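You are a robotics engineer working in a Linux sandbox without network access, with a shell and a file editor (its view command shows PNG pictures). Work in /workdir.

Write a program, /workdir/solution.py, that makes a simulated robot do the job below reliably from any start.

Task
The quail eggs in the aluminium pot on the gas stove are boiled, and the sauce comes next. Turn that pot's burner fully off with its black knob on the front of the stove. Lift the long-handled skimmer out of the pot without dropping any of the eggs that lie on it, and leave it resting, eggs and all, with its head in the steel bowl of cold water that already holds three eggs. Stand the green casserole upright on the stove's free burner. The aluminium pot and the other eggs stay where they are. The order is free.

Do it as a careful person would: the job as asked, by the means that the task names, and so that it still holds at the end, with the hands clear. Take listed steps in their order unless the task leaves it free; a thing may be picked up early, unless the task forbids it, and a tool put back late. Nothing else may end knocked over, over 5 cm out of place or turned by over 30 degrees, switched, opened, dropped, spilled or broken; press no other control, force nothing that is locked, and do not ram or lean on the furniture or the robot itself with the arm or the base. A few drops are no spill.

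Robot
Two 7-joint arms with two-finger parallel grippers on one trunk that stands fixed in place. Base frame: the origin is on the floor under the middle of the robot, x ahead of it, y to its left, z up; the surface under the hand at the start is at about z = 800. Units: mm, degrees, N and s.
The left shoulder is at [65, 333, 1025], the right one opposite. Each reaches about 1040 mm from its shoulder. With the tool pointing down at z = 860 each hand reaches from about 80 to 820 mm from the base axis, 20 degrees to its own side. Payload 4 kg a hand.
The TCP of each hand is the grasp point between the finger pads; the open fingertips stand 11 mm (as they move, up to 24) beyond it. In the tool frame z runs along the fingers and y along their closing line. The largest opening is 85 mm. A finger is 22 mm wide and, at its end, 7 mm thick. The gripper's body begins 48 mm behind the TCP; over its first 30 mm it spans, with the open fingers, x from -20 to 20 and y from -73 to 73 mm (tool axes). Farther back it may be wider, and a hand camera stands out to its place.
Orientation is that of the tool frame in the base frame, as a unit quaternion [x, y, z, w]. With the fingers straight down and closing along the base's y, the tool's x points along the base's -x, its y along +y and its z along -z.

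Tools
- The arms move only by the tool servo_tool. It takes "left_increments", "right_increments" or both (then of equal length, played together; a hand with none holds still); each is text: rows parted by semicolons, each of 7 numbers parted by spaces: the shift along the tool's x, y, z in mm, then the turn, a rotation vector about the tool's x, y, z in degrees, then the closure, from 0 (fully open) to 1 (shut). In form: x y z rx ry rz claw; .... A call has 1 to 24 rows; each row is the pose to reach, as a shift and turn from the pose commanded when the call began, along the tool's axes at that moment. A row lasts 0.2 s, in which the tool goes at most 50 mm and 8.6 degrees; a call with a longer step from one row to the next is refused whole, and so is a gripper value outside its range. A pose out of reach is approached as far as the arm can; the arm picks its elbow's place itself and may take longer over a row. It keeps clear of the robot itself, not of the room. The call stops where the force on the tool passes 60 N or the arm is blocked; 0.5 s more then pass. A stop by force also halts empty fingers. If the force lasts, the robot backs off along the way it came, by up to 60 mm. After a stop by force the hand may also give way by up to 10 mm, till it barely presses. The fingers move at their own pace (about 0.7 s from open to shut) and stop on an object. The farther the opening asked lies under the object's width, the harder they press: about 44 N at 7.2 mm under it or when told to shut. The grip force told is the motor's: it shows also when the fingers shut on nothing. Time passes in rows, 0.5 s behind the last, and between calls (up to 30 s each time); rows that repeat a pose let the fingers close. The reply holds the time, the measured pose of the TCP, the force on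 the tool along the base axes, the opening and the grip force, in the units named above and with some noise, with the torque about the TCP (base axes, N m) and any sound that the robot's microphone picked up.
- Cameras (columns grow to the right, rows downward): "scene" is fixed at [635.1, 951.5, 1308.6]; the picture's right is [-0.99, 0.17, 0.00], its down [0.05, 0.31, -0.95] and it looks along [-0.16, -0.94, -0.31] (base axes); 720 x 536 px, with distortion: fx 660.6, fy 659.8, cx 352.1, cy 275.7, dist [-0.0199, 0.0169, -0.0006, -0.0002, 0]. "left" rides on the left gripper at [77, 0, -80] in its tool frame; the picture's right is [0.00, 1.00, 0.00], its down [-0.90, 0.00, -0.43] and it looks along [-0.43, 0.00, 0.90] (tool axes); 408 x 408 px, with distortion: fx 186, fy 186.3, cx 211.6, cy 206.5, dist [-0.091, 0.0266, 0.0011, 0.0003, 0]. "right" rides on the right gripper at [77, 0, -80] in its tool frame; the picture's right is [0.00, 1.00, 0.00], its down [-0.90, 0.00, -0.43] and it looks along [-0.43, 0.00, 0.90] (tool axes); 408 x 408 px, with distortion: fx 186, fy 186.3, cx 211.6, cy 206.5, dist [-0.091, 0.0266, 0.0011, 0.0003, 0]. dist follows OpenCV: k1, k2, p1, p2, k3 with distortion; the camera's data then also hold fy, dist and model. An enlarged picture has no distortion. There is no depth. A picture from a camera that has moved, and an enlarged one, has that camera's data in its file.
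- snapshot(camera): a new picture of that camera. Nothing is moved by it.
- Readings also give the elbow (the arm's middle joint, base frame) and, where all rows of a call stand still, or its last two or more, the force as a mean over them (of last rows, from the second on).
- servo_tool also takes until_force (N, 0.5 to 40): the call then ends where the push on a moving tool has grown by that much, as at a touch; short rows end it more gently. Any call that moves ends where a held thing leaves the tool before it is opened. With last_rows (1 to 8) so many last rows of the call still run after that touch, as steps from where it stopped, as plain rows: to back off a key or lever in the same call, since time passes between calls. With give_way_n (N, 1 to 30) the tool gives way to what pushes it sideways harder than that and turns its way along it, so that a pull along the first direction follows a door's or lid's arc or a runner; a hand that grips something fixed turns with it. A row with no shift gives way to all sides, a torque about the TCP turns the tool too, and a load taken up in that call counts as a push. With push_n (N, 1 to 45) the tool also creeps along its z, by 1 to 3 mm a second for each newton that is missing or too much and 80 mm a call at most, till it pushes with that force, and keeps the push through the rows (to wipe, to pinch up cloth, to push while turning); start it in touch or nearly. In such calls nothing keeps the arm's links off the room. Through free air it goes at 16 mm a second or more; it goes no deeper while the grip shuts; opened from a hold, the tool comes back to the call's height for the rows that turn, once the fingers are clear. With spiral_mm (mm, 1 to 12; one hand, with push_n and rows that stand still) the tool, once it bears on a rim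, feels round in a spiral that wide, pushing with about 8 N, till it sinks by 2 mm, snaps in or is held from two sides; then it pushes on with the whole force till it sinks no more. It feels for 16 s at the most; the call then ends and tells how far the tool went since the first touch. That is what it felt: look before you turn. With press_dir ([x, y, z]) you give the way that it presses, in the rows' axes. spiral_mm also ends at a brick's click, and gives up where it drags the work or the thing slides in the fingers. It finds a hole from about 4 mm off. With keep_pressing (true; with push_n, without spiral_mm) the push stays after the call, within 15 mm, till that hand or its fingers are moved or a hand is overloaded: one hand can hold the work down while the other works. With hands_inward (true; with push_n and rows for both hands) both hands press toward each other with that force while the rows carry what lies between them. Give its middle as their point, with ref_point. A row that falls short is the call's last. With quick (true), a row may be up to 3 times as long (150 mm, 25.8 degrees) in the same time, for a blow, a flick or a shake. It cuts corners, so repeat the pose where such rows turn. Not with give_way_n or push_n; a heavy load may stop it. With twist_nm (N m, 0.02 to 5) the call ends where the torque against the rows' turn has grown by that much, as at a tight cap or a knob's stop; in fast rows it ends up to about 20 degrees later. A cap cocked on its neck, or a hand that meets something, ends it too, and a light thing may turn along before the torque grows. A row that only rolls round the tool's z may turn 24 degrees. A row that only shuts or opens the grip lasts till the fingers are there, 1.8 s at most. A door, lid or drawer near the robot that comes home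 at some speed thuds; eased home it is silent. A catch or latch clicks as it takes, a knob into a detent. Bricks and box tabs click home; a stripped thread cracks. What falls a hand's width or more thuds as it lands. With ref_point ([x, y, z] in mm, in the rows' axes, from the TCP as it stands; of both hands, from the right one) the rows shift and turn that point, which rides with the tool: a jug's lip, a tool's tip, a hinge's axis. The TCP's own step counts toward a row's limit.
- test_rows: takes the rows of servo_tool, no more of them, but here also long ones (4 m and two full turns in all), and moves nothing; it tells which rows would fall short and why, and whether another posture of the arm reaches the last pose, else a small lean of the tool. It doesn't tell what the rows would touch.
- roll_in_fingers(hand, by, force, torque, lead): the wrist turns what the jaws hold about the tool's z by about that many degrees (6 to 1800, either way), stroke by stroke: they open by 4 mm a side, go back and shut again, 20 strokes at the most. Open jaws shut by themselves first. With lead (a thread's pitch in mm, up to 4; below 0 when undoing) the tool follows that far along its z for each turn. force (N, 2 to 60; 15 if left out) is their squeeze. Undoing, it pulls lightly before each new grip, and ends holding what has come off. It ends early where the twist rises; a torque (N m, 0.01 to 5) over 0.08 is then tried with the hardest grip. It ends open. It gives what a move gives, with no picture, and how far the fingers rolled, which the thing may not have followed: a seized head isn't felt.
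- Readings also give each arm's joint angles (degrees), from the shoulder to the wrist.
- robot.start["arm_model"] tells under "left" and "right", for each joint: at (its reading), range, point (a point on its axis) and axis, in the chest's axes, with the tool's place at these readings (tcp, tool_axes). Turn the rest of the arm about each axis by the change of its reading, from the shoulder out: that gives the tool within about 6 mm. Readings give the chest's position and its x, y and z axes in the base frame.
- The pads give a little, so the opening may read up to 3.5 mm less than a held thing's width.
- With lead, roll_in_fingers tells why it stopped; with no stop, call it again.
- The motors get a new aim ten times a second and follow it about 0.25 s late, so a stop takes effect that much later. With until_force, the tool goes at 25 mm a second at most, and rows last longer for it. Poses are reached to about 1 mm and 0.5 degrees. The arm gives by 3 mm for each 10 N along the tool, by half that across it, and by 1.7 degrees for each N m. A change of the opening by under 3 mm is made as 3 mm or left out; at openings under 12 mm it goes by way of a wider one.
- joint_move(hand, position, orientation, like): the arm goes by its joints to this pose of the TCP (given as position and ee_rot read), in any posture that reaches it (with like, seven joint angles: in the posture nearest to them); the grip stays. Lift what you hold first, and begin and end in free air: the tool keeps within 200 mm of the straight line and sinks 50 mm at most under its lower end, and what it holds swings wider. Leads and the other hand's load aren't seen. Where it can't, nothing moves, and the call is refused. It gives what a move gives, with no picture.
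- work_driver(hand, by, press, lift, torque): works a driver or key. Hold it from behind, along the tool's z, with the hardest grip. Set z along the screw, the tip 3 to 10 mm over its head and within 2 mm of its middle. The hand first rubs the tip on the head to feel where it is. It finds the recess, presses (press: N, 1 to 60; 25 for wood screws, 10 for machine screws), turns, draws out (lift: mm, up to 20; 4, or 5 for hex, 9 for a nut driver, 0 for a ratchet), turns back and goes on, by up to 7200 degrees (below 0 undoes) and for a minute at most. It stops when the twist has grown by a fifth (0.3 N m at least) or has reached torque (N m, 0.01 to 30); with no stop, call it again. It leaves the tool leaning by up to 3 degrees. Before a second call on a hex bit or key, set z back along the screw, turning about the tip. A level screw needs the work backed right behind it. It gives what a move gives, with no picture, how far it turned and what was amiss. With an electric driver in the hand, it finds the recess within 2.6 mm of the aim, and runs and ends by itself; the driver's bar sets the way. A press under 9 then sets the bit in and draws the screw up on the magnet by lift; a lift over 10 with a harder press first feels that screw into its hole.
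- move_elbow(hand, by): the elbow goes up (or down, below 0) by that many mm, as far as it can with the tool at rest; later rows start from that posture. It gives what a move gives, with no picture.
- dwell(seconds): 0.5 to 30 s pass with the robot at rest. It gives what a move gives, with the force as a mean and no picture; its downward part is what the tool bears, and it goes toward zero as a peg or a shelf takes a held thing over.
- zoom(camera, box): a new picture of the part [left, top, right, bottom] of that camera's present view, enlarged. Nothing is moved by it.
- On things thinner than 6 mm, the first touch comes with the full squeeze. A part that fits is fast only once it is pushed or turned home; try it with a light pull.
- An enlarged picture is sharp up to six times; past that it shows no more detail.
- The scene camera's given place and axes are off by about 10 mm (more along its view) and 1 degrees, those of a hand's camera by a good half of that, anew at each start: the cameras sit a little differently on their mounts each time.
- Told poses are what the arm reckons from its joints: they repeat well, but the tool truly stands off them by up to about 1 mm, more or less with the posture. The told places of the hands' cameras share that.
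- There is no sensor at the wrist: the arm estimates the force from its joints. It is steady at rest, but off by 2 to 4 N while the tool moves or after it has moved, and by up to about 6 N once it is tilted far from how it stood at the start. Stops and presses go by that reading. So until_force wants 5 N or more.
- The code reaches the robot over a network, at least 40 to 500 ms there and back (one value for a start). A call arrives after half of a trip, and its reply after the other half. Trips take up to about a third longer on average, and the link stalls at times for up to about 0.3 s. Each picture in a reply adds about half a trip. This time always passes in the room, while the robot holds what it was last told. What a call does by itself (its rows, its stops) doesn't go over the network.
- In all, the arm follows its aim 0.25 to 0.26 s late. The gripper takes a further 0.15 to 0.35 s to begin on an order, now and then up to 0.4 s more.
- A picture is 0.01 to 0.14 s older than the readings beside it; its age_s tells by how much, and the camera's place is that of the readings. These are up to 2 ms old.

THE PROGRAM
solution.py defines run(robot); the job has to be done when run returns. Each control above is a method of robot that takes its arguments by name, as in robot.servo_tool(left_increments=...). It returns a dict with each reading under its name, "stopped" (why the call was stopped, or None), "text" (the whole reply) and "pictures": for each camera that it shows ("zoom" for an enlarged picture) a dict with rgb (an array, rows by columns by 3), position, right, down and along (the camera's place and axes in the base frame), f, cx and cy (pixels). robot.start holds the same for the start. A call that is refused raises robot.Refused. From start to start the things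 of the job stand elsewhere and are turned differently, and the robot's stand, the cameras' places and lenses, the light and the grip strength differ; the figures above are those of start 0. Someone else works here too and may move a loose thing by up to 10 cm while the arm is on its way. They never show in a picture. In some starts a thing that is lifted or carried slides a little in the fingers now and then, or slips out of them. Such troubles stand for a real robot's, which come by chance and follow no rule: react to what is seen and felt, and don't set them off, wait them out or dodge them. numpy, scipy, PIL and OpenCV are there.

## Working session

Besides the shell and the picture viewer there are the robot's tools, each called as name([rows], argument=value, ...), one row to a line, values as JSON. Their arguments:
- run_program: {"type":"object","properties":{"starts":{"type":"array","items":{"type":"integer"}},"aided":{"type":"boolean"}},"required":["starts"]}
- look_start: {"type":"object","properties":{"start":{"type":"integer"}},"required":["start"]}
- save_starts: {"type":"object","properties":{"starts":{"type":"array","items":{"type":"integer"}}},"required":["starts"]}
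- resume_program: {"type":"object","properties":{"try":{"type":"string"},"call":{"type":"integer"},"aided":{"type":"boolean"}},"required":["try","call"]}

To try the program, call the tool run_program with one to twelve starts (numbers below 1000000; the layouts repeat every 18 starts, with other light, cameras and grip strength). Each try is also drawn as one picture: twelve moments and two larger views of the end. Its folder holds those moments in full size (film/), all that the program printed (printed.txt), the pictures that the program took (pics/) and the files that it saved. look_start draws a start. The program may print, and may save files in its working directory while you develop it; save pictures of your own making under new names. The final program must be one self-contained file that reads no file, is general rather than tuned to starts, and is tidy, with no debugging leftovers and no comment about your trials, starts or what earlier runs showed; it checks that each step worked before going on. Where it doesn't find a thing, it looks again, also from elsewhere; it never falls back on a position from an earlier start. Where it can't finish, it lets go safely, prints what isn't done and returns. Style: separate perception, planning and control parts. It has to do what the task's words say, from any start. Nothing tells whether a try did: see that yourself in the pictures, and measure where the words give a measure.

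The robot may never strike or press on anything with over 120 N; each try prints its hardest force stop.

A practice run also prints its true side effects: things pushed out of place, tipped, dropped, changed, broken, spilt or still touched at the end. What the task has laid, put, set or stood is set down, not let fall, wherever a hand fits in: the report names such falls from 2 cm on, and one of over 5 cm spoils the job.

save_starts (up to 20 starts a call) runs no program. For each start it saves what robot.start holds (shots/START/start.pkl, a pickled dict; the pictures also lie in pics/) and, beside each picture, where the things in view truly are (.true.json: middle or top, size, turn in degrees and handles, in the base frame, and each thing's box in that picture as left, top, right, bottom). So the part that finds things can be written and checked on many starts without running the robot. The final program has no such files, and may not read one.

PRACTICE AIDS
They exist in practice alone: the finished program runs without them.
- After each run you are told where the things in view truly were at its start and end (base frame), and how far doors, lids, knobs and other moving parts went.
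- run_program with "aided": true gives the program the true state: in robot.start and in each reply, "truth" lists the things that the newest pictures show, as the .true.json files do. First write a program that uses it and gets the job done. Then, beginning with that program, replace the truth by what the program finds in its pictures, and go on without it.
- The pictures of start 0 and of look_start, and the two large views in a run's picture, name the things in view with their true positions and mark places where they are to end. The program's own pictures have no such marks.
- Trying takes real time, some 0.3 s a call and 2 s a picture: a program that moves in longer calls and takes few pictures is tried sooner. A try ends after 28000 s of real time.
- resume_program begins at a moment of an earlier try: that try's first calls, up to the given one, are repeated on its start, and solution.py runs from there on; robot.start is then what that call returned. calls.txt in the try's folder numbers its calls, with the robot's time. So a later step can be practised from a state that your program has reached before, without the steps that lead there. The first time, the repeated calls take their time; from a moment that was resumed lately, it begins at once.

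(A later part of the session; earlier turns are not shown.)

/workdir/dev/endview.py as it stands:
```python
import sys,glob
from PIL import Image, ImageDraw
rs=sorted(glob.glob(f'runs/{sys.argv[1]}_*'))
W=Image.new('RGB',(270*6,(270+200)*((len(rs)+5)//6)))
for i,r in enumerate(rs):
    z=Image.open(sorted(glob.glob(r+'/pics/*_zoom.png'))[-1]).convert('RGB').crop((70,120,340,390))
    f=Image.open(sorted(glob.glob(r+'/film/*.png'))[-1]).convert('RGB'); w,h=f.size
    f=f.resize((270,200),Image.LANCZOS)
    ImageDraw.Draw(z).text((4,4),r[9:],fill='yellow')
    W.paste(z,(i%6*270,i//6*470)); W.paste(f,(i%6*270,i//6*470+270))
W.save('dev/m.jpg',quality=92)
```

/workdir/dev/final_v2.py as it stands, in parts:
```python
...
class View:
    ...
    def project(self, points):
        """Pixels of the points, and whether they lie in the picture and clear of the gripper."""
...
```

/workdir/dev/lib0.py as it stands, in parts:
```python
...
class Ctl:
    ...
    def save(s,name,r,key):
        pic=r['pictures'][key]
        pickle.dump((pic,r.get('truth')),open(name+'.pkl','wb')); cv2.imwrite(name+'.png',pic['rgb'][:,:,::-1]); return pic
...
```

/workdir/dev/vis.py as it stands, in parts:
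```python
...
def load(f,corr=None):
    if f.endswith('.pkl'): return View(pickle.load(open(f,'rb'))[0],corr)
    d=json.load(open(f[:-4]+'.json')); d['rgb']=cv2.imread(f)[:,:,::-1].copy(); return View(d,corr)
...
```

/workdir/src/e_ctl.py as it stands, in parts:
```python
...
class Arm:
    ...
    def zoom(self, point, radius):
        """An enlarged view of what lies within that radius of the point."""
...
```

View /workdir/dev/m.jpg

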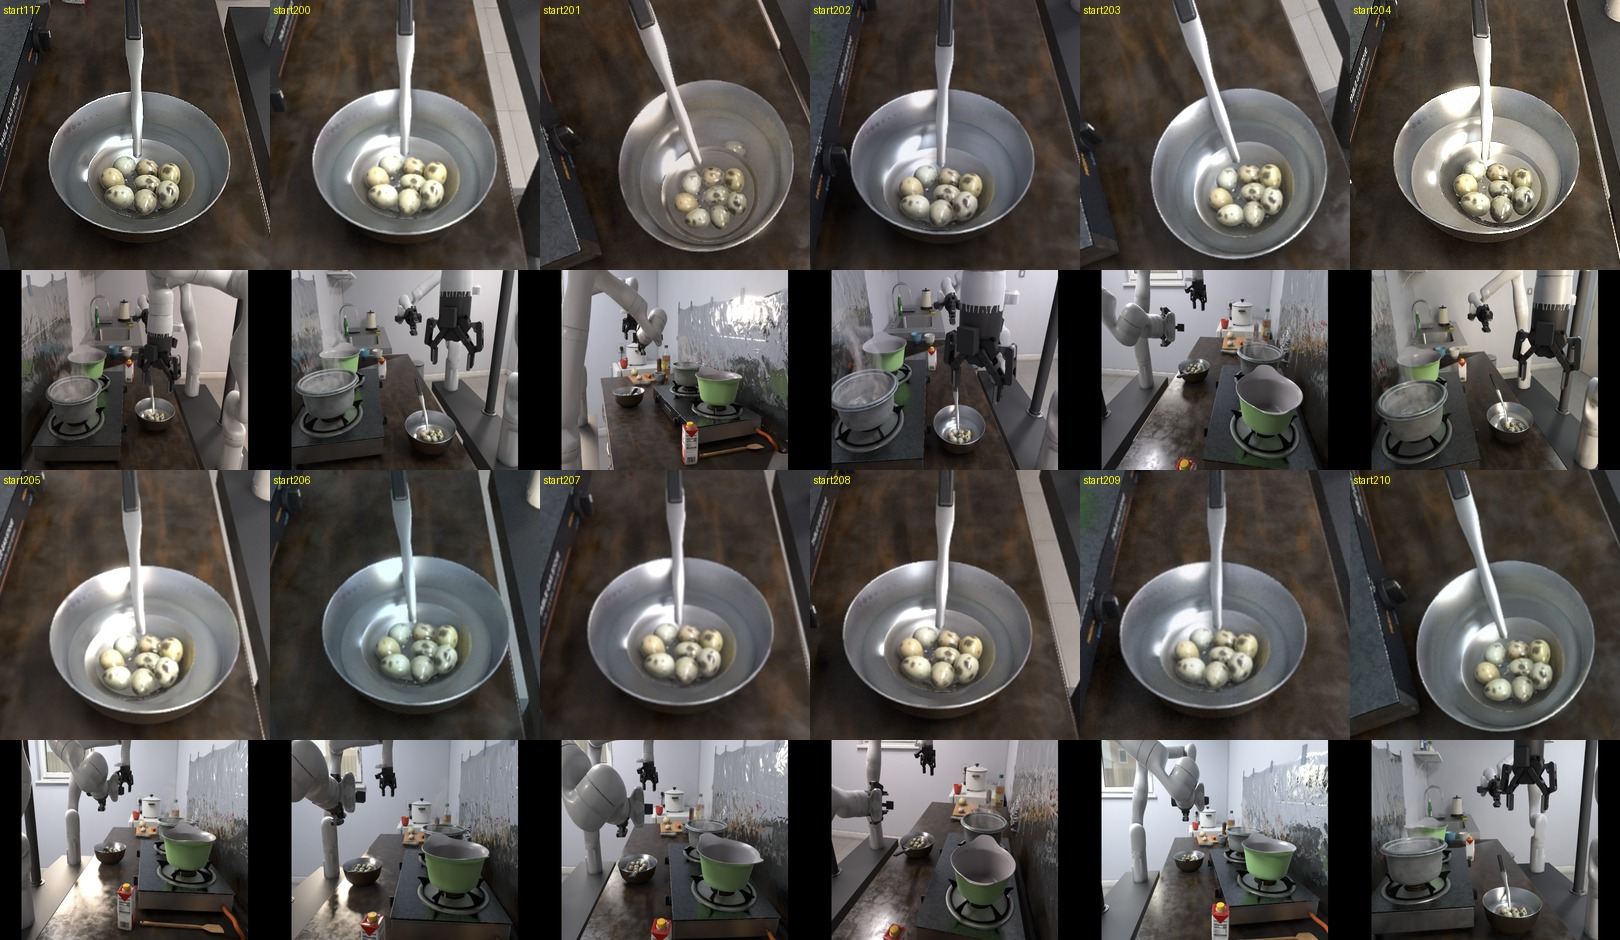

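```bash
cd /workdir; ls runs/037_start201/pics/*.png | tail -12 | tr '\n' ' '; python3 - <<'EOF'
import glob,json,numpy as np,cv2,runpy
from PIL import Image
S=runpy.run_path('dev/final_v2.py')
def top(f,b,z):
    d=json.load(open(f[:-4]+'.json')); d['rgb']=np.array(Image.open(f).convert('RGB'))
    v=S['View'](d,np.zeros(6),85); x,y=np.meshgrid(np.arange(-110,110,.5),np.arange(-110,110,.5))
    p=np.stack([b[0]-x,b[1]+y,np.full_like(x,z)],-1); q=v.project(p)[0].astype('float32')
    return cv2.remap(d['rgb'],q[...,0],q[...,1],cv2.INTER_CUBIC)
fs=sorted(glob.glob('runs/037_start201/pics/*.png')); L=[f for f in fs if 'left' in f]; Zs=[f for f in fs if 'zoom' in f]
ims=[top(f,(374,371),817) for f in (L[-3],L[-1],Zs[-1])]
for im in ims:
    for k in range(20,440,100): im[k,:]=im[:,k]=(255,0,0)
Image.fromarray(np.hstack(ims)).save('dev/m.jpg',quality=92)
EOF
```

```text
runs/037_start201/pics/067_right.png runs/037_start201/pics/072_left.png runs/037_start201/pics/074_left.png runs/037_start201/pics/079_zoom.png runs/037_start201/pics/082_zoom.png runs/037_start201/pics/085_zoom.png runs/037_start201/pics/093_left.png runs/037_start201/pics/096_left.png runs/037_start201/pics/098_zoom.png runs/037_start201/pics/103_left.png runs/037_start201/pics/105_left.png runs/037_start201/pics/112_zoom.png 
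```

View /workdir/dev/m.jpg

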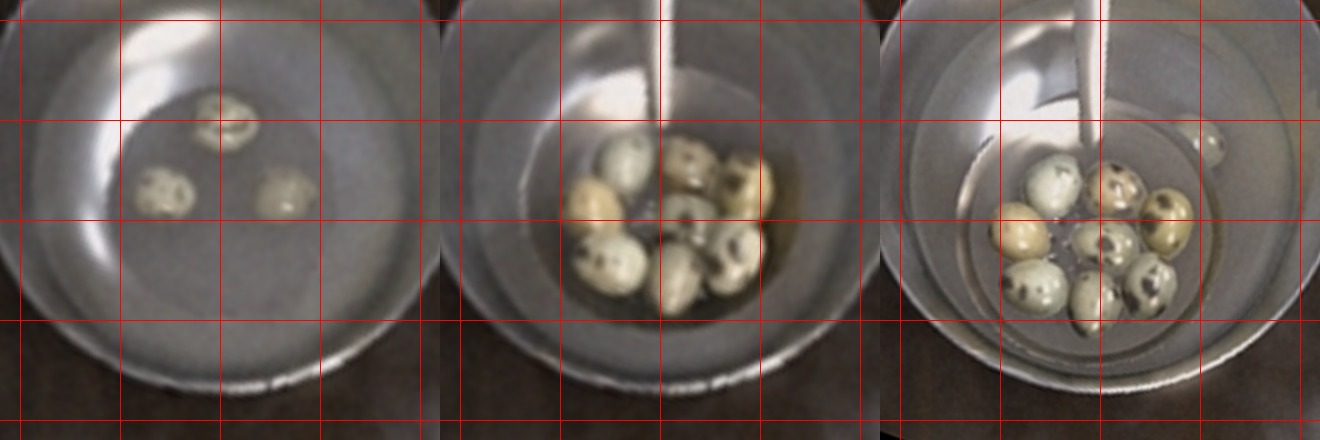

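run_program(starts=[211,212,213,214,215,216,217,5007,31419,271828,654321,900017])

```text
start 211: the program ran to its end; ended at 202 s after 91 calls; force stops 0; side effects: none; picture: runs/038_start211/film.png
truly, at the start (base frame, mm): left burner knob middle [539.0, 200.0, 851.0], turned to 100.0 degrees (shut 0.0, open 160.0); skimmer middle [735.0, 113.0, 1042.0], turned -121.0 degrees; steel bowl middle [357.0, 143.0, 843.0], turned 123.0 degrees; green casserole middle [380.0, -220.0, 865.0], turned -90.0 degrees; right burner top [765.0, -168.0, 928.0], turned -90.0 degrees; right burner knob middle [539.0, -168.0, 851.0], turned to 0.0 degrees (shut 0.0, open 160.0); lid middle [510.0, -400.0, 931.0], turned -100.0 degrees; quail egg middle [758.0, 222.0, 981.0], turned 59.0 degrees; aluminium pot middle [765.0, 200.0, 984.0], turned -90.0 degrees; quail egg middle [777.0, 248.0, 985.0], turned 59.0 degrees; quail egg middle [772.0, 196.0, 975.0], turned 122.0 degrees; single cream carton middle [510.0, -400.0, 866.0], turned -100.0 degrees; quail egg middle [787.0, 221.0, 975.0], turned -60.0 degrees; quail egg middle [795.0, 177.0, 979.0], turned -162.0 degrees
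truly, at the end (base frame, mm): left burner knob middle [539.0, 200.0, 851.0], turned to 0.0 degrees (shut 0.0, open 160.0); skimmer middle [365.0, 39.0, 897.0], turned -88.0 degrees; steel bowl middle [357.0, 143.0, 843.0], turned 123.0 degrees; green casserole middle [767.0, -169.0, 993.0], turned 120.0 degrees; lid middle [510.0, -400.0, 931.0], turned -100.0 degrees; right burner knob middle [539.0, -168.0, 851.0], turned to 0.0 degrees (shut 0.0, open 160.0); single cream carton middle [510.0, -400.0, 866.0], turned -100.0 degrees; quail egg middle [354.0, 191.0, 855.0], turned 75.0 degrees; quail egg middle [383.0, 184.0, 855.0], turned -5.0 degrees; quail egg middle [328.0, 182.0, 860.0], turned 77.0 degrees
truly, parts that move: left burner knob turns from 0 (shut) to 160 (open) degrees: 100 at the start, -0 to 100 on the way, 0 at the end; right burner knob turns from 0 (shut) to 160 (open) degrees: 0 at the start, 0 to 0 on the way, 0 at the end
Done: turning the burner off.
Done: standing the casserole on the free burner.
Done: laying the skimmer in the bowl.

start 212: the program ran to its end; ended at 198 s after 95 calls; force stops 0; side effects: none; picture: runs/038_start212/film.png
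truly, at the start (base frame, mm): left burner knob middle [539.0, 250.0, 851.0], turned to 100.0 degrees (shut 0.0, open 160.0); skimmer middle [735.0, 163.0, 1042.0], turned -121.0 degrees; steel bowl middle [314.0, 266.0, 843.0], turned 138.0 degrees; green casserole middle [332.0, -255.0, 865.0], turned 89.0 degrees; right burner top [765.0, -118.0, 928.0], turned -90.0 degrees; right burner knob middle [539.0, -118.0, 851.0], turned to 0.0 degrees (shut 0.0, open 160.0); lid middle [510.0, -350.0, 931.0], turned -100.0 degrees; single cream carton middle [510.0, -350.0, 866.0], turned -100.0 degrees
truly, at the end (base frame, mm): left burner knob middle [539.0, 250.0, 851.0], turned to 0.0 degrees (shut 0.0, open 160.0); skimmer middle [330.0, 165.0, 898.0], turned -86.0 degrees; steel bowl middle [314.0, 266.0, 843.0], turned 138.0 degrees; green casserole middle [770.0, -124.0, 993.0], turned -125.0 degrees; right burner knob middle [539.0, -118.0, 851.0], turned to 0.0 degrees (shut 0.0, open 160.0); quail egg middle [339.0, 310.0, 852.0], turned -5.0 degrees; quail egg middle [311.0, 316.0, 854.0], turned 76.0 degrees; quail egg middle [286.0, 305.0, 861.0], turned 81.0 degrees; quail egg middle [347.0, 286.0, 847.0], turned 147.0 degrees; quail egg middle [306.0, 286.0, 849.0], turned -15.0 degrees; lid middle [510.0, -350.0, 931.0], turned -100.0 degrees; quail egg middle [281.0, 274.0, 856.0], turned 94.0 degrees; quail egg middle [335.0, 259.0, 845.0], turned -126.0 degrees; quail egg middle [305.0, 261.0, 845.0], turned 156.0 degrees
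truly, parts that move: left burner knob turns from 0 (shut) to 160 (open) degrees: 100 at the start, -0 to 100 on the way, 0 at the end; right burner knob turns from 0 (shut) to 160 (open) degrees: 0 at the start, 0 to 0 on the way, 0 at the end
Done: turning the burner off.
Done: standing the casserole on the free burner.
Done: laying the skimmer in the bowl.

start 213: the program ran to its end; ended at 334 s after 164 calls; force stops 0; side effects: quail egg was pushed out of place; quail egg was pushed out of place; picture: runs/038_start213/film.png
truly, at the start (base frame, mm): left burner knob middle [539.0, 150.0, 851.0], turned to 100.0 degrees (shut 0.0, open 160.0); skimmer middle [735.0, 63.0, 1042.0], turned -121.0 degrees; steel bowl middle [321.0, 250.0, 843.0], turned 10.0 degrees; green casserole middle [365.0, -107.0, 865.0], turned 93.0 degrees; right burner top [765.0, -218.0, 928.0], turned -90.0 degrees; right burner knob middle [539.0, -218.0, 851.0], turned to 0.0 degrees (shut 0.0, open 160.0); lid middle [510.0, -450.0, 931.0], turned -100.0 degrees
truly, at the end (base frame, mm): left burner knob middle [539.0, 150.0, 851.0], turned to 0.0 degrees (shut 0.0, open 160.0); skimmer middle [335.0, 163.0, 892.0], turned -80.0 degrees; steel bowl middle [321.0, 250.0, 843.0], turned 10.0 degrees; green casserole middle [764.0, -216.0, 993.0], turned -90.0 degrees; quail egg middle [337.0, 311.0, 857.0], turned 1.0 degrees; quail egg middle [307.0, 314.0, 856.0], turned 76.0 degrees; quail egg middle [347.0, 288.0, 852.0], turned 149.0 degrees; quail egg middle [282.0, 302.0, 860.0], turned 86.0 degrees; right burner knob middle [539.0, -218.0, 851.0], turned to 0.0 degrees (shut 0.0, open 160.0); quail egg middle [305.0, 285.0,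 849.0], turned -14.0 degrees; quail egg middle [336.0, 261.0, 846.0], turned -120.0 degrees; quail egg middle [280.0, 270.0, 853.0], turned 98.0 degrees; quail egg middle [306.0, 260.0, 844.0], turned 160.0 degrees
truly, parts that move: left burner knob turns from 0 (shut) to 160 (open) degrees: 100 at the start, -0 to 100 on the way, 0 at the end; right burner knob turns from 0 (shut) to 160 (open) degrees: 0 at the start, 0 to 0 on the way, 0 at the end; top counter unit drawer slides from 0 (shut) to 475 (open) mm: 0 at the start, 0 to 0 on the way, 0 at the end; second counter unit drawer slides from 0 (shut) to 475 (open) mm: 0 at the start, 0 to 0 on the way, 0 at the end
Done: turning the burner off.
Done: standing the casserole on the free burner.
Letting go and backing off: the skimmer is no longer where it was seen.
Letting go and backing off: the skimmer is no longer where it was seen.
Letting go and backing off: the skimmer is no longer where it was seen.
Done: laying the skimmer in the bowl.

start 214: the program ran to its end; ended at 189 s after 100 calls; force stops 0; side effects: none; picture: runs/038_start214/film.png
truly, at the start (base frame, mm): left burner knob middle [539.0, 200.0, 851.0], turned to 100.0 degrees (shut 0.0, open 160.0); skimmer middle [735.0, 113.0, 1042.0], turned -121.0 degrees; steel bowl middle [315.0, 22.0, 843.0], turned 55.0 degrees; green casserole middle [299.0, -312.0, 865.0], turned 92.0 degrees; right burner top [765.0, -168.0, 928.0], turned -90.0 degrees; lid middle [510.0, -400.0, 931.0], turned -100.0 degrees; right burner knob middle [539.0, -168.0, 851.0], turned to 0.0 degrees (shut 0.0, open 160.0); single cream carton middle [510.0, -400.0, 866.0], turned -100.0 degrees; burner cap middle [765.0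, -168.0, 908.0], turned -90.0 degrees; pan support middle [772.0, -178.0, 910.0], turned -54.0 degrees
truly, at the end (base frame, mm): left burner knob middle [539.0, 200.0, 851.0], turned to 0.0 degrees (shut 0.0, open 160.0); skimmer middle [325.0, -80.0, 897.0], turned -86.0 degrees; steel bowl middle [315.0, 22.0, 843.0], turned 55.0 degrees; green casserole middle [765.0, -172.0, 993.0], turned -106.0 degrees; lid middle [510.0, -400.0, 931.0], turned -100.0 degrees; single cream carton middle [510.0, -400.0, 866.0], turned -100.0 degrees; right burner knob middle [539.0, -168.0, 851.0], turned to 0.0 degrees (shut 0.0, open 160.0)
truly, parts that move: left burner knob turns from 0 (shut) to 160 (open) degrees: 100 at the start, -0 to 100 on the way, 0 at the end; right burner knob turns from 0 (shut) to 160 (open) degrees: 0 at the start, 0 to 0 on the way, 0 at the end
Done: turning the burner off.
Done: standing the casserole on the free burner.
Done: laying the skimmer in the bowl.

start 215: the program ran to its end; ended at 201 s after 91 calls; force stops 0; side effects: none; picture: runs/038_start215/film.png
truly, at the start (base frame, mm): left burner knob middle [539.0, 150.0, 851.0], turned to 100.0 degrees (shut 0.0, open 160.0); skimmer middle [735.0, 63.0, 1042.0], turned -121.0 degrees; steel bowl middle [358.0, 129.0, 843.0], turned 178.0 degrees; green casserole middle [340.0, -206.0, 865.0], turned -70.0 degrees; right burner top [765.0, -218.0, 928.0], turned -90.0 degrees; quail egg middle [758.0, 172.0, 981.0], turned 59.0 degrees; aluminium pot middle [765.0, 150.0, 984.0], turned -90.0 degrees; quail egg middle [772.0, 146.0, 975.0], turned 122.0 degrees; quail egg middle [777.0, 198.0, 985.0], turned 59.0 degrees; quail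 egg middle [787.0, 171.0, 975.0], turned -60.0 degrees; quail egg middle [795.0, 127.0, 979.0], turned -162.0 degrees; right burner knob middle [539.0, -218.0, 851.0], turned to 0.0 degrees (shut 0.0, open 160.0); pan support middle [765.0, 137.0, 910.0], turned -90.0 degrees; quail egg middle [810.0, 190.0, 980.0], turned 39.0 degrees; quail egg middle [821.0, 142.0, 979.0], turned 115.0 degrees; quail egg middle [828.0, 167.0, 980.0], turned -42.0 degrees
truly, at the end (base frame, mm): left burner knob middle [539.0, 150.0, 851.0], turned to 0.0 degrees (shut 0.0, open 160.0); skimmer middle [366.0, 38.0, 892.0], turned -89.0 degrees; steel bowl middle [358.0, 129.0, 843.0], turned 178.0 degrees; green casserole middle [765.0, -216.0, 993.0], turned 90.0 degrees; right burner knob middle [539.0, -218.0, 851.0], turned to 0.0 degrees (shut 0.0, open 160.0); lid middle [510.0, -450.0, 931.0], turned -100.0 degrees; single cream carton middle [510.0, -450.0, 866.0], turned -100.0 degrees
truly, parts that move: left burner knob turns from 0 (shut) to 160 (open) degrees: 100 at the start, 0 to 100 on the way, 0 at the end; right burner knob turns from 0 (shut) to 160 (open) degrees: 0 at the start, 0 to 0 on the way, 0 at the end
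Done: turning the burner off.
Done: standing the casserole on the free burner.
Done: laying the skimmer in the bowl.

start 216: the program ran to its end; ended at 206 s after 98 calls; force stops 0; side effects: none; picture: runs/038_start216/film.png
truly, at the start (base frame, mm): left burner knob middle [539.0, 200.0, 851.0], turned to 100.0 degrees (shut 0.0, open 160.0); skimmer middle [735.0, 113.0, 1042.0], turned -121.0 degrees; steel bowl middle [412.0, 269.0, 843.0], turned -97.0 degrees; green casserole middle [352.0, -67.0, 865.0], turned -110.0 degrees; right burner top [765.0, -168.0, 928.0], turned -90.0 degrees; right burner knob middle [539.0, -168.0, 851.0], turned to 0.0 degrees (shut 0.0, open 160.0); lid middle [510.0, -400.0, 931.0], turned -100.0 degrees
truly, at the end (base frame, mm): left burner knob middle [539.0, 200.0, 851.0], turned to 0.0 degrees (shut 0.0, open 160.0); skimmer middle [405.0, 167.0, 897.0], turned -91.0 degrees; steel bowl middle [407.0, 270.0, 843.0], turned -97.0 degrees; green casserole middle [769.0, -168.0, 993.0], turned 90.0 degrees; quail egg middle [406.0, 320.0, 855.0], turned 71.0 degrees; quail egg middle [435.0, 312.0, 858.0], turned -10.0 degrees; quail egg middle [380.0, 313.0, 858.0], turned 73.0 degrees; right burner knob middle [539.0, -168.0, 851.0], turned to 0.0 degrees (shut 0.0, open 160.0); quail egg middle [441.0, 287.0, 853.0], turned 138.0 degrees; quail egg middle [400.0, 292.0, 848.0], turned -19.0 degrees; quail egg middle [372.0, 282.0, 851.0], turned 86.0 degrees; quail egg middle [426.0, 262.0, 848.0], turned -129.0 degrees; quail egg middle [396.0, 267.0, 844.0], turned 149.0 degrees; lid middle [510.0, -400.0, 931.0], turned -100.0 degrees
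truly, parts that move: left burner knob turns from 0 (shut) to 160 (open) degrees: 100 at the start, -0 to 100 on the way, 0 at the end; right burner knob turns from 0 (shut) to 160 (open) degrees: 0 at the start, 0 to 0 on the way, 0 at the end
Done: turning the burner off.
Done: standing the casserole on the free burner.
Done: laying the skimmer in the bowl.

start 217: the program ran to its end; ended at 199 s after 93 calls; force stops 0; side effects: none; picture: runs/038_start217/film.png
truly, at the start (base frame, mm): left burner knob middle [539.0, 200.0, 851.0], turned to 100.0 degrees (shut 0.0, open 160.0); skimmer middle [735.0, 113.0, 1042.0], turned -121.0 degrees; steel bowl middle [327.0, 101.0, 843.0], turned -144.0 degrees; green casserole middle [370.0, -228.0, 865.0], turned 0.0 degrees; right burner top [765.0, -168.0, 928.0], turned -90.0 degrees; right burner knob middle [539.0, -168.0, 851.0], turned to 0.0 degrees (shut 0.0, open 160.0); lid middle [510.0, -400.0, 931.0], turned -100.0 degrees; single cream carton middle [510.0, -400.0, 866.0], turned -100.0 degrees; burner cap middle [765.0, -168.0, 908.0], turned -90.0 degrees; pan support middle [772.0, -178.0, 910.0], turned -54.0 degrees; gas stove middle [736.0, 10.0, 855.0], turned -90.0 degrees
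truly, at the end (base frame, mm): left burner knob middle [539.0, 200.0, 851.0], turned to 0.0 degrees (shut 0.0, open 160.0); skimmer middle [341.0, 1.0, 897.0], turned -81.0 degrees; steel bowl middle [327.0, 101.0, 843.0], turned -144.0 degrees; green casserole middle [763.0, -170.0, 993.0], turned -90.0 degrees; lid middle [510.0, -400.0, 931.0], turned -100.0 degrees; right burner knob middle [539.0, -168.0, 851.0], turned to 0.0 degrees (shut 0.0, open 160.0); single cream carton middle [510.0, -400.0, 866.0], turned -100.0 degrees
truly, parts that move: left burner knob turns from 0 (shut) to 160 (open) degrees: 100 at the start, -0 to 100 on the way, 0 at the end; right burner knob turns from 0 (shut) to 160 (open) degrees: 0 at the start, 0 to 0 on the way, 0 at the end; top counter unit drawer slides from 0 (shut) to 475 (open) mm: 0 at the start, 0 to 0 on the way, 0 at the end
Done: turning the burner off.
Done: standing the casserole on the free burner.
Done: laying the skimmer in the bowl.

start 5007: the program ran to its end; ended at 184 s after 91 calls; force stops 0; side effects: none; picture: runs/038_start5007/film.png
truly, at the start (base frame, mm): left burner knob middle [539.0, 250.0, 851.0], turned to 100.0 degrees (shut 0.0, open 160.0); skimmer middle [735.0, 163.0, 1042.0], turned -121.0 degrees; steel bowl middle [374.0, 371.0, 843.0], turned 180.0 degrees; green casserole middle [339.0, -126.0, 865.0], turned -83.0 degrees; right burner top [765.0, -118.0, 928.0], turned -90.0 degrees; right burner knob middle [539.0, -118.0, 851.0], turned to 0.0 degrees (shut 0.0, open 160.0); burner cap middle [765.0, -118.0, 908.0], turned -90.0 degrees; lid middle [510.0, -350.0, 931.0], turned -100.0 degrees; pan support middle [772.0, -128.0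, 910.0], turned -54.0 degrees; gas stove middle [736.0, 60.0, 855.0], turned -90.0 degrees; aluminium pot middle [765.0, 250.0, 984.0], turned -90.0 degrees; quail egg middle [772.0, 246.0, 975.0], turned 122.0 degrees; single cream carton middle [510.0, -350.0, 866.0], turned -100.0 degrees; quail egg middle [758.0, 272.0, 981.0], turned 59.0 degrees; quail egg middle [795.0, 227.0, 979.0], turned -162.0 degrees
truly, at the end (base frame, mm): left burner knob middle [539.0, 250.0, 851.0], turned to 0.0 degrees (shut 0.0, open 160.0); skimmer middle [378.0, 282.0, 892.0], turned -85.0 degrees; steel bowl middle [374.0, 371.0, 843.0], turned 180.0 degrees; green casserole middle [767.0, -124.0, 993.0], turned 90.0 degrees; quail egg middle [391.0, 427.0, 849.0], turned -3.0 degrees; quail egg middle [362.0, 433.0, 849.0], turned 78.0 degrees; quail egg middle [337.0, 423.0, 853.0], turned 82.0 degrees; quail egg middle [400.0, 403.0, 845.0], turned 153.0 degrees; quail egg middle [358.0, 404.0, 843.0], turned -13.0 degrees; quail egg middle [332.0, 392.0, 848.0], turned 92.0 degrees; quail egg middle [386.0, 377.0, 841.0], turned -121.0 degrees; quail egg middle [356.0, 378.0, 839.0], turned 154.0 degrees; right burner knob middle [539.0, -118.0, 851.0], turned to 0.0 degrees (shut 0.0, open 160.0)
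truly, parts that move: left burner knob turns from 0 (shut) to 160 (open) degrees: 100 at the start, -0 to 100 on the way, 0 at the end; right burner knob turns from 0 (shut) to 160 (open) degrees: 0 at the start, 0 to 0 on the way, 0 at the end
Done: turning the burner off.
Done: standing the casserole on the free burner.
Done: laying the skimmer in the bowl.

start 31419: the program ran to its end; ended at 190 s after 91 calls; force stops 0; side effects: none; picture: runs/038_start31419/film.png
truly, at the start (base frame, mm): left burner knob middle [539.0, 200.0, 851.0], turned to 100.0 degrees (shut 0.0, open 160.0); skimmer middle [735.0, 113.0, 1042.0], turned -121.0 degrees; steel bowl middle [376.0, 101.0, 843.0], turned 19.0 degrees; green casserole middle [380.0, -220.0, 865.0], turned -90.0 degrees; right burner top [765.0, -168.0, 928.0], turned -90.0 degrees; right burner knob middle [539.0, -168.0, 851.0], turned to 0.0 degrees (shut 0.0, open 160.0); lid middle [510.0, -400.0, 931.0], turned -100.0 degrees; single cream carton middle [510.0, -400.0, 866.0], turned -100.0 degrees
truly, at the end (base frame, mm): left burner knob middle [539.0, 200.0, 851.0], turned to 0.0 degrees (shut 0.0, open 160.0); skimmer middle [379.0, -1.0, 897.0], turned -86.0 degrees; steel bowl middle [376.0, 101.0, 843.0], turned 19.0 degrees; green casserole middle [766.0, -176.0, 993.0], turned 111.0 degrees; lid middle [510.0, -400.0, 931.0], turned -100.0 degrees; right burner knob middle [539.0, -168.0, 851.0], turned to 0.0 degrees (shut 0.0, open 160.0); single cream carton middle [510.0, -400.0, 866.0], turned -100.0 degrees
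truly, parts that move: left burner knob turns from 0 (shut) to 160 (open) degrees: 100 at the start, 0 to 100 on the way, 0 at the end; right burner knob turns from 0 (shut) to 160 (open) degrees: 0 at the start, 0 to 0 on the way, 0 at the end; top counter unit drawer slides from 0 (shut) to 475 (open) mm: 0 at the start, 0 to 0 on the way, 0 at the end; second counter unit drawer slides from 0 (shut) to 475 (open) mm: 0 at the start, 0 to 0 on the way, 0 at the end
Done: turning the burner off.
Done: standing the casserole on the free burner.
Done: laying the skimmer in the bowl.

start 271828: the program ran to its end; ended at 184 s after 92 calls; force stops 0; side effects: none; picture: runs/038_start271828/film.png
truly, at the start (base frame, mm): left burner knob middle [589.0, 150.0, 851.0], turned to 100.0 degrees (shut 0.0, open 160.0); skimmer middle [785.0, 63.0, 1042.0], turned -121.0 degrees; steel bowl middle [422.0, 190.0, 843.0], turned 108.0 degrees; green casserole middle [412.0, -176.0, 865.0], turned 179.0 degrees; right burner top [815.0, -218.0, 928.0], turned -90.0 degrees; right burner knob middle [589.0, -218.0, 851.0], turned to 0.0 degrees (shut 0.0, open 160.0)
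truly, at the end (base frame, mm): left burner knob middle [589.0, 150.0, 851.0], turned to 0.0 degrees (shut 0.0, open 160.0); skimmer middle [418.0, 87.0, 897.0], turned -92.0 degrees; steel bowl middle [422.0, 190.0, 843.0], turned 108.0 degrees; green casserole middle [815.0, -219.0, 993.0], turned 91.0 degrees; right burner knob middle [589.0, -218.0, 851.0], turned to 0.0 degrees (shut 0.0, open 160.0); quail egg middle [422.0, 240.0, 856.0], turned 70.0 degrees; quail egg middle [395.0, 232.0, 859.0], turned 73.0 degrees; quail egg middle [450.0, 231.0, 859.0], turned -11.0 degrees; lid middle [560.0, -450.0, 931.0], turned -100.0 degrees; quail egg middle [415.0, 212.0, 849.0], turned -22.0 degrees; quail egg middle [456.0, 206.0, 854.0], turned 136.0 degrees; quail egg middle [387.0, 202.0, 852.0], turned 86.0 degrees; quail egg middle [411.0, 186.0, 845.0], turned 149.0 degrees; quail egg middle [440.0, 181.0, 849.0], turned -131.0 degrees
truly, parts that move: left burner knob turns from 0 (shut) to 160 (open) degrees: 100 at the start, -0 to 100 on the way, 0 at the end; right burner knob turns from 0 (shut) to 160 (open) degrees: 0 at the start, 0 to 0 on the way, 0 at the end; top counter unit drawer slides from 0 (shut) to 475 (open) mm: 0 at the start, 0 to 0 on the way, 0 at the end
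Done: turning the burner off.
Done: standing the casserole on the free burner.
Done: laying the skimmer in the bowl.

start 654321: the program ran to its end; ended at 200 s after 91 calls; force stops 0; side effects: none; picture: runs/038_start654321/film.png
truly, at the start (base frame, mm): left burner knob middle [539.0, 250.0, 851.0], turned to 100.0 degrees (shut 0.0, open 160.0); skimmer middle [735.0, 163.0, 1042.0], turned -121.0 degrees; steel bowl middle [374.0, 371.0, 843.0], turned 180.0 degrees; green casserole middle [339.0, -126.0, 865.0], turned -83.0 degrees; right burner top [765.0, -118.0, 928.0], turned -90.0 degrees; right burner knob middle [539.0, -118.0, 851.0], turned to 0.0 degrees (shut 0.0, open 160.0); lid middle [510.0, -350.0, 931.0], turned -100.0 degrees; single cream carton middle [510.0, -350.0, 866.0], turned -100.0 degrees
truly, at the end (base frame, mm): left burner knob middle [539.0, 250.0, 851.0], turned to 0.0 degrees (shut 0.0, open 160.0); skimmer middle [379.0, 280.0, 892.0], turned -89.0 degrees; steel bowl middle [374.0, 371.0, 843.0], turned 180.0 degrees; green casserole middle [765.0, -122.0, 993.0], turned 90.0 degrees; quail egg middle [403.0, 420.0, 841.0], turned -6.0 degrees; quail egg middle [374.0, 428.0, 839.0], turned 75.0 degrees; quail egg middle [348.0, 419.0, 842.0], turned 80.0 degrees; quail egg middle [409.0, 395.0, 839.0], turned 151.0 degrees; quail egg middle [369.0, 398.0, 836.0], turned -13.0 degrees; quail egg middle [342.0, 388.0, 841.0], turned 89.0 degrees; quail egg middle [395.0, 369.0, 838.0], turned -125.0 degrees; quail egg middle [366.0, 373.0, 834.0], turned 150.0 degrees; right burner knob middle [539.0, -118.0, 851.0], turned to 0.0 degrees (shut 0.0, open 160.0)
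truly, parts that move: left burner knob turns from 0 (shut) to 160 (open) degrees: 100 at the start, -0 to 100 on the way, 0 at the end; right burner knob turns from 0 (shut) to 160 (open) degrees: 0 at the start, 0 to 0 on the way, 0 at the end
Done: turning the burner off.
Done: standing the casserole on the free burner.
Done: laying the skimmer in the bowl.

start 900017: the program ran to its end; ended at 181 s after 91 calls; force stops 0; side effects: none; picture: runs/038_start900017/film.png
truly, at the start (base frame, mm): left burner knob middle [539.0, 150.0, 851.0], turned to 100.0 degrees (shut 0.0, open 160.0); skimmer middle [735.0, 63.0, 1042.0], turned -121.0 degrees; steel bowl middle [358.0, 129.0, 843.0], turned 178.0 degrees; green casserole middle [340.0, -206.0, 865.0], turned -70.0 degrees; right burner top [765.0, -218.0, 928.0], turned -90.0 degrees; right burner knob middle [539.0, -218.0, 851.0], turned to 0.0 degrees (shut 0.0, open 160.0); lid middle [510.0, -450.0, 931.0], turned -100.0 degrees; quail egg middle [758.0, 172.0, 981.0], turned 59.0 degrees; aluminium pot middle [765.0, 150.0, 984.0], turned -90.0 degrees; quail egg middle [772.0, 146.0, 975.0], turned 122.0 degrees; quail egg middle [777.0, 197.0, 985.0], turned 59.0 degrees; quail egg middle [787.0, 170.0, 975.0], turned -60.0 degrees; quail egg middle [795.0, 127.0, 979.0], turned -162.0 degrees; single cream carton middle [510.0, -450.0, 866.0], turned -100.0 degrees; pan support middle [765.0, 137.0, 910.0], turned -90.0 degrees; quail egg middle [810.0, 190.0, 980.0], turned 39.0 degrees
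truly, at the end (base frame, mm): left burner knob middle [539.0, 150.0, 851.0], turned to 0.0 degrees (shut 0.0, open 160.0); skimmer middle [368.0, 39.0, 892.0], turned -88.0 degrees; steel bowl middle [358.0, 129.0, 843.0], turned 178.0 degrees; green casserole middle [767.0, -218.0, 993.0], turned 90.0 degrees; right burner knob middle [539.0, -218.0, 851.0], turned to 0.0 degrees (shut 0.0, open 160.0); lid middle [510.0, -450.0, 931.0], turned -100.0 degrees; single cream carton middle [510.0, -450.0, 866.0], turned -100.0 degrees; quail egg middle [360.0, 189.0, 844.0], turned 76.0 degrees
truly, parts that move: left burner knob turns from 0 (shut) to 160 (open) degrees: 100 at the start, -0 to 100 on the way, 0 at the end; right burner knob turns from 0 (shut) to 160 (open) degrees: 0 at the start, 0 to 0 on the way, 0 at the end
Done: turning the burner off.
Done: standing the casserole on the free burner.
Done: laying the skimmer in the bowl.
```

```bash
cd /workdir; python3 dev/endview.py 038; cmp solution.py dev/final_v2.py && echo same
```

```text
same
```

View /workdir/dev/m.jpg

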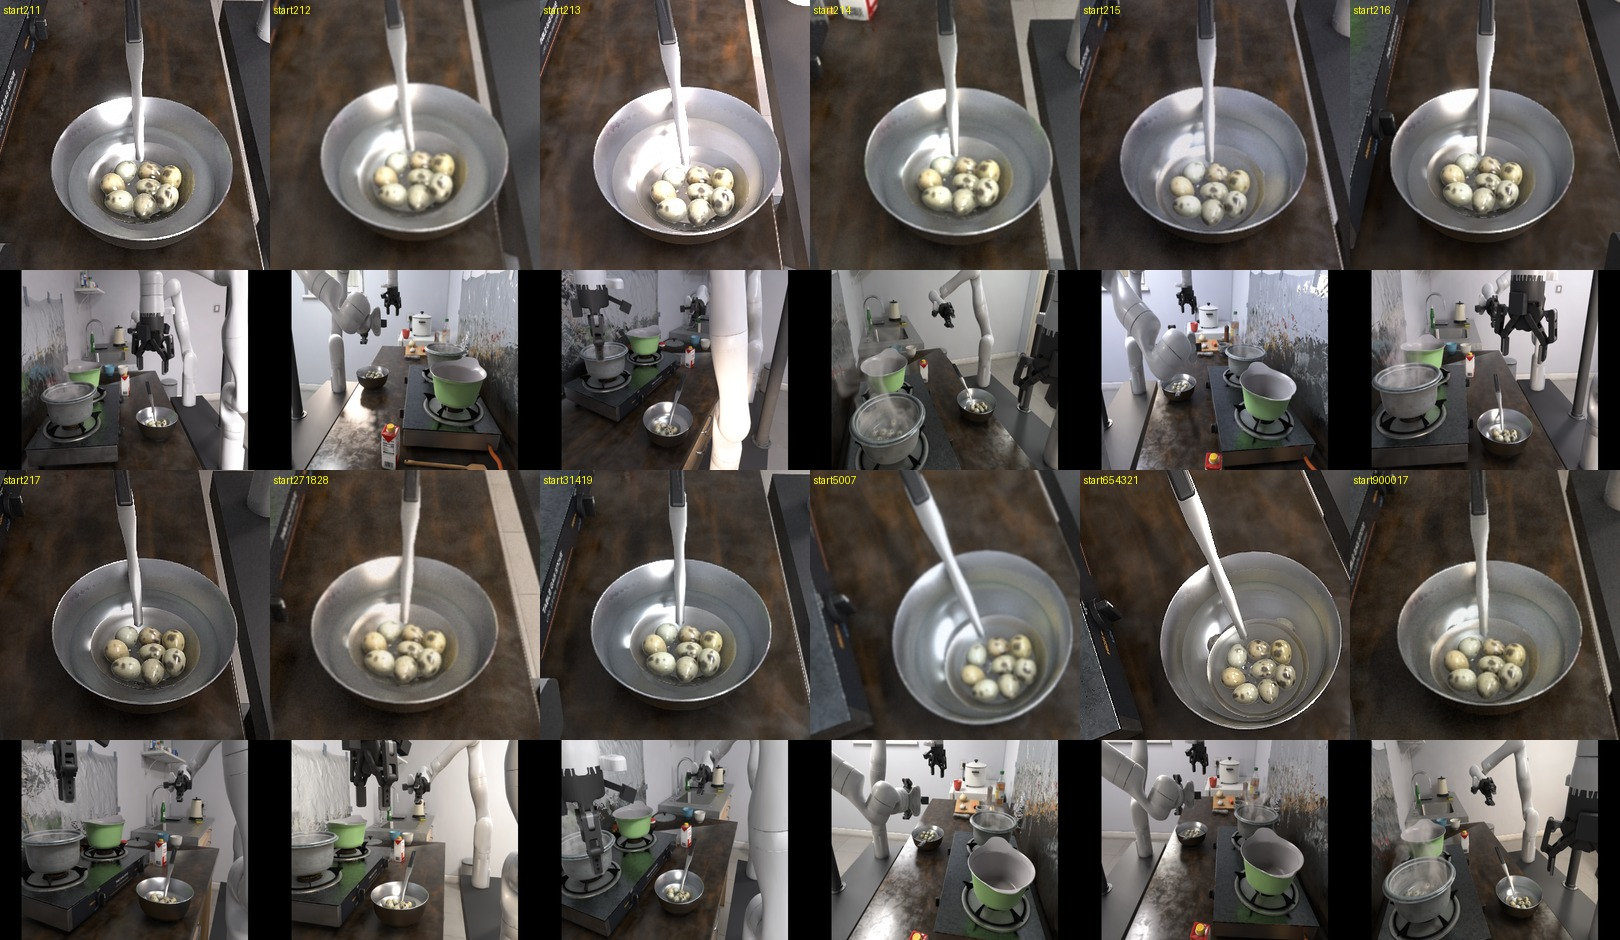

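```bash
cd /workdir; ls runs/038_start213/pics/*zoom.png | tr '\n' ' '; cat src/b0_outline.py | sed -n 1,200p | grep -n "def \|class "; sed -n 37,175p src/c_see.py; grep -n "def survey_stove" -A22 src/c_things.py
```

```text
runs/038_start213/pics/019_zoom.png runs/038_start213/pics/092_zoom.png runs/038_start213/pics/095_zoom.png runs/038_start213/pics/098_zoom.png runs/038_start213/pics/118_zoom.png runs/038_start213/pics/120_zoom.png runs/038_start213/pics/124_zoom.png runs/038_start213/pics/143_zoom.png runs/038_start213/pics/145_zoom.png runs/038_start213/pics/148_zoom.png runs/038_start213/pics/166_zoom.png runs/038_start213/pics/169_zoom.png runs/038_start213/pics/172_zoom.png runs/038_start213/pics/183_zoom.png runs/038_start213/pics/196_zoom.png 9:class Outline:
21:    def __add__(self, other):
24:    def part(self, which):
27:    def shifted(self, by):
30:    def either_way(self):
33:    def bulge(self, across):
38:def curve(points, sign, radius=0.0, girth=(0, 0, 0)):
45:def ring(r, z, sign, count=72, radius=0.0):
50:def line(start, end, sign, count, radius=0.0, girth=(0, 0, 0)):
    def rays(self, pixels):
        matrix = np.array([[self.focal[0], 0, self.middle[0]],
                           [0, self.focal[1], self.middle[1]], [0, 0, 1]])
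        flat = cv2.undistortPoints(np.reshape(pixels, (-1, 1, 2)).astype(float), matrix, self.dist)
        return unit(np.c_[flat[:, 0], np.ones(len(flat))]) @ self.camera.R.T

    def at_height(self, pixels, z):
        eye, rays = self.camera.p, self.rays(pixels)
        return eye + rays * (z - eye[2]) / np.minimum(rays[:, 2:], -1e-3)

    def scale(self, point):
        """Pixels to the mm at that point."""
        return self.focal[0] / np.linalg.norm(point - self.camera.p)


def sample(image, pixels):
    grid = pixels.reshape(-1, pixels.shape[-2], 2).astype(np.float32)
    parts = [cv2.remap(image, grid[i:i + 30000], None, cv2.INTER_LINEAR, None, cv2.BORDER_REPLICATE)
             for i in range(0, len(grid), 30000)]
    return np.concatenate(parts).reshape(pixels.shape[:-1] + image.shape[2:])


def silhouette(outline, pose, eye, shifts=0.0):
    """The outline's points as seen from the eye, with the direction across the edge at each."""
    points = pose.at(outline.points) + shifts
    across = unit(np.cross(points - eye, outline.tangents @ pose.R.T))
    return points + across * outline.bulge(across @ pose.R)[..., None], across


def agreement(view, outline, pose, shifts, step):
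    """For each shift of the pose, how well the picture's edges run along the outline (0 to 1)."""
    blur = max(0.8, 0.45 * step * view.scale(pose.p + shifts.mean(0)))
    light = cv2.GaussianBlur(view.light, (0, 0), blur)
    slope = np.dstack(np.gradient(light)[::-1]) * blur
    slope /= np.sqrt((slope ** 2).sum(2, keepdims=True) + 0.04 ** 2)
    points, across = silhouette(outline, pose, view.camera.p, shifts[:, None])
    pixels, visible = view.project(points)
    along = unit(view.project(points + outline.tangents @ pose.R.T)[0] - pixels)
    normal = np.stack([-along[..., 1], along[..., 0]], -1)
    normal *= np.sign(((view.project(points + across)[0] - pixels) * normal).sum(-1, keepdims=True))
    rise = (sample(slope, pixels) * normal).sum(-1)
    match = np.where(outline.signs == 0, rise ** 4, outline.signs * rise ** 3)
    return (match * visible).sum(1) / np.maximum(visible.sum(1), 0.7 * len(outline.points))


def search(views, outline, poses, reach, step, count=1):
    """The best distinct poses among those given, each shifted over a level grid."""
    gx, gy = (np.arange(-r, r + 1e-6, step) for r in np.broadcast_to(reach, 2))
    shifts = np.stack(np.meshgrid(gx, gy, [0.0]), -1).reshape(-1, 3)
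    scores = np.array([np.mean([agreement(v, outline, pose, shifts, step) for v in views], 0)
                       for pose in poses])
    best, found = scores.max(0), []
    while len(found) < count and best.max() > 0:
        i = best.argmax()
        found.append(poses[scores[:, i].argmax()].shifted(shifts[i]))
        best[np.linalg.norm(shifts - shifts[i], axis=1) < 4 * step] = 0
    return found


@dataclass
class Edges:
    """Edges found in one view: for outline points, the plane through the camera that holds each."""
    view: View
    outline: Outline
    planes: np.ndarray
    noise: float
    looked_for: int


def find_edges(view, outline, pose, reach):
    """Looks across the outline, up to reach mm to either side, for the nearest strong edge."""
    camera, scale = view.camera, view.scale(pose.at(outline.points.mean(0)))
    points, across = silhouette(outline, pose, camera.p)
    tangents = outline.tangents @ pose.R.T
    reach = max(reach, 2 / scale)
    step = 0.5 / scale
    offsets = np.arange(-reach - 8 * step, reach + 8 * step, step)
    strip = points[:, None] + offsets[:, None] * across[:, None]
    profile = np.mean([sample(view.light, view.project(strip + side / scale * tangents[:, None])[0])
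                       for side in (-2, -1, 0, 1, 2)], 0)
    rise = gaussian_filter1d(profile, 2, axis=1, order=1)
    rise = np.where(outline.signs[:, None] == 0, np.abs(rise), rise * outline.signs[:, None])
    peak = (rise > np.roll(rise, 1, 1)) & (rise >= np.roll(rise, -1, 1)) & (rise > 0.008)
    merit = peak * np.sqrt(np.abs(rise)) * np.maximum(1 - 0.5 * (offsets / reach) ** 2, 0)
    merit[:, np.abs(offsets) > reach] = 0
    visible = view.project(points)[1]
    chosen = np.flatnonzero(visible & (merit.max(1) > 0))
    i = merit[chosen].argmax(1)
    low, top, high = (rise[chosen, i + k] for k in (-1, 0, 1))
    found = offsets[i] + 0.5 * step * (low - high) / (low - 2 * top + high)
    rays = points[chosen] + found[:, None] * across[chosen] - camera.p
    planes = unit(np.cross(rays, tangents[chosen])) @ camera.R
    return Edges(view, outline.part(chosen), planes, np.hypot(0.6, 0.5 / scale), int(visible.sum()))


def misfit(edges, pose, mount):
    """How far the outline at that pose lies from each edge, in units of the edges' noise."""
    seen = edges.view.told.nudged(mount).inverse() @ pose
    apart = (seen.at(edges.outline.points) * edges.planes).sum(1)
    return (apart + edges.outline.bulge(edges.planes @ seen.R)) / edges.noise


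@dataclass
class Fit:
    pose: Pose
    support: float  # the share of the outline's visible points that lie on an edge
    mount: np.ndarray


def fit(views, outline, pose, freedom, reaches=(7, 4, 2.5, 2), calibrate=False):
    """Moves the pose, within its freedom (a spread for each of 6 axes), onto the pictures' edges.

    With calibrate, the camera's mounting error is found along with the pose.
    """
    shared = views[0].mount
    before = shared.copy()
    spread = np.r_[freedom, MOUNT_SPREAD * calibrate]
    free = spread > 0
    state = np.r_[np.zeros(6), shared]

    def residuals(values, found, slack):
        state[free] = values
        moved = pose.nudged(state[:6])
        errors = np.concatenate([misfit(e, moved, state[6:]) for e in found]) / slack
        robust = np.sign(errors) * np.sqrt(np.log1p(errors ** 2)) * slack
        return np.r_[robust * 0.4, values / spread[free]]

    for reach in reaches:
        edges = [find_edges(view, outline, pose.nudged(state[:6]), reach) for view in views]
        state[free] = least_squares(residuals, state[free], args=(edges, max(1, reach / 3)),
                                    max_nfev=15).x
        shared[:] = state[6:]
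    shared[:] = before
    result = pose.nudged(state[:6])
    hits = sum((np.abs(misfit(e, result, state[6:])) < 1.6).sum() for e in edges)
    looked_for = max(sum(e.looked_for for e in edges), 0.4 * len(outline.points) * len(views))
    return Fit(result, hits / looked_for, state[6:].copy())


34:def survey_stove(burner_views, knob_view, rough):
35-    """The stove's pose, or None; sets the mounting error of the camera that took the views."""
36-    pose, views = triangulate_burner(burner_views, rough), [*burner_views, knob_view]
37-    for outline, freedom, reaches in ((CAP + TRAY, [20, 20, 0, 0, 0, 0], (14, 9, 6)),
38-                                      (STOVE, [20, 20, 0, 0, 0, 5], (14, 9, 6, 3)),
39-                                      (STOVE, [20, 20, 2, 0, 0, 5], (4, 2.5, 2))):
40-        found = fit(views, outline, pose, freedom, reaches, calibrate=True)
41-        pose, knob_view.mount[:] = found.pose, found.mount
42-    return pose if found.support > 0.7 else None
43-
44-
45-def find_outline(view, outline, poses, reach, step, freedom, least, keep=lambda pose: True):
46-    """Searches for a bright rim and then for any rim, and fits the best candidates."""
47-    sparse = outline.part(slice(0, None, 2))
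48-    candidates = [pose for shape in (sparse, sparse.either_way())
49-                  for pose in search([view], shape, poses, reach, step, 3) if keep(pose)]
50-    return best_fit([view], outline.either_way(), candidates, freedom, least, (10, 6, 4, 2.5))
51-
52-
53-def find_casserole(view, around, reach):
54-    """The casserole, standing at the height of the given place and within reach of it."""
55-    poses = [upright(around, yaw) for yaw in range(0, 180, 12)]
56-    return find_outline(view, CASSEROLE, poses, reach, 7, [15, 15, 1, 0, 0, 12], 0.74)
```

```bash
cd /workdir; python3 -c "
from PIL import Image
import glob
zs=sorted(glob.glob('runs/038_start213/pics/*zoom.png'))
W=Image.new('RGB',(408*3,816))
for i,z in enumerate(zs[1:4]+zs[10:13]): W.paste(Image.open(z).convert('RGB'),((i%3)*408,(i//3)*408))
W.save('dev/m.jpg',quality=92)
"
```

```text
(no output)
```

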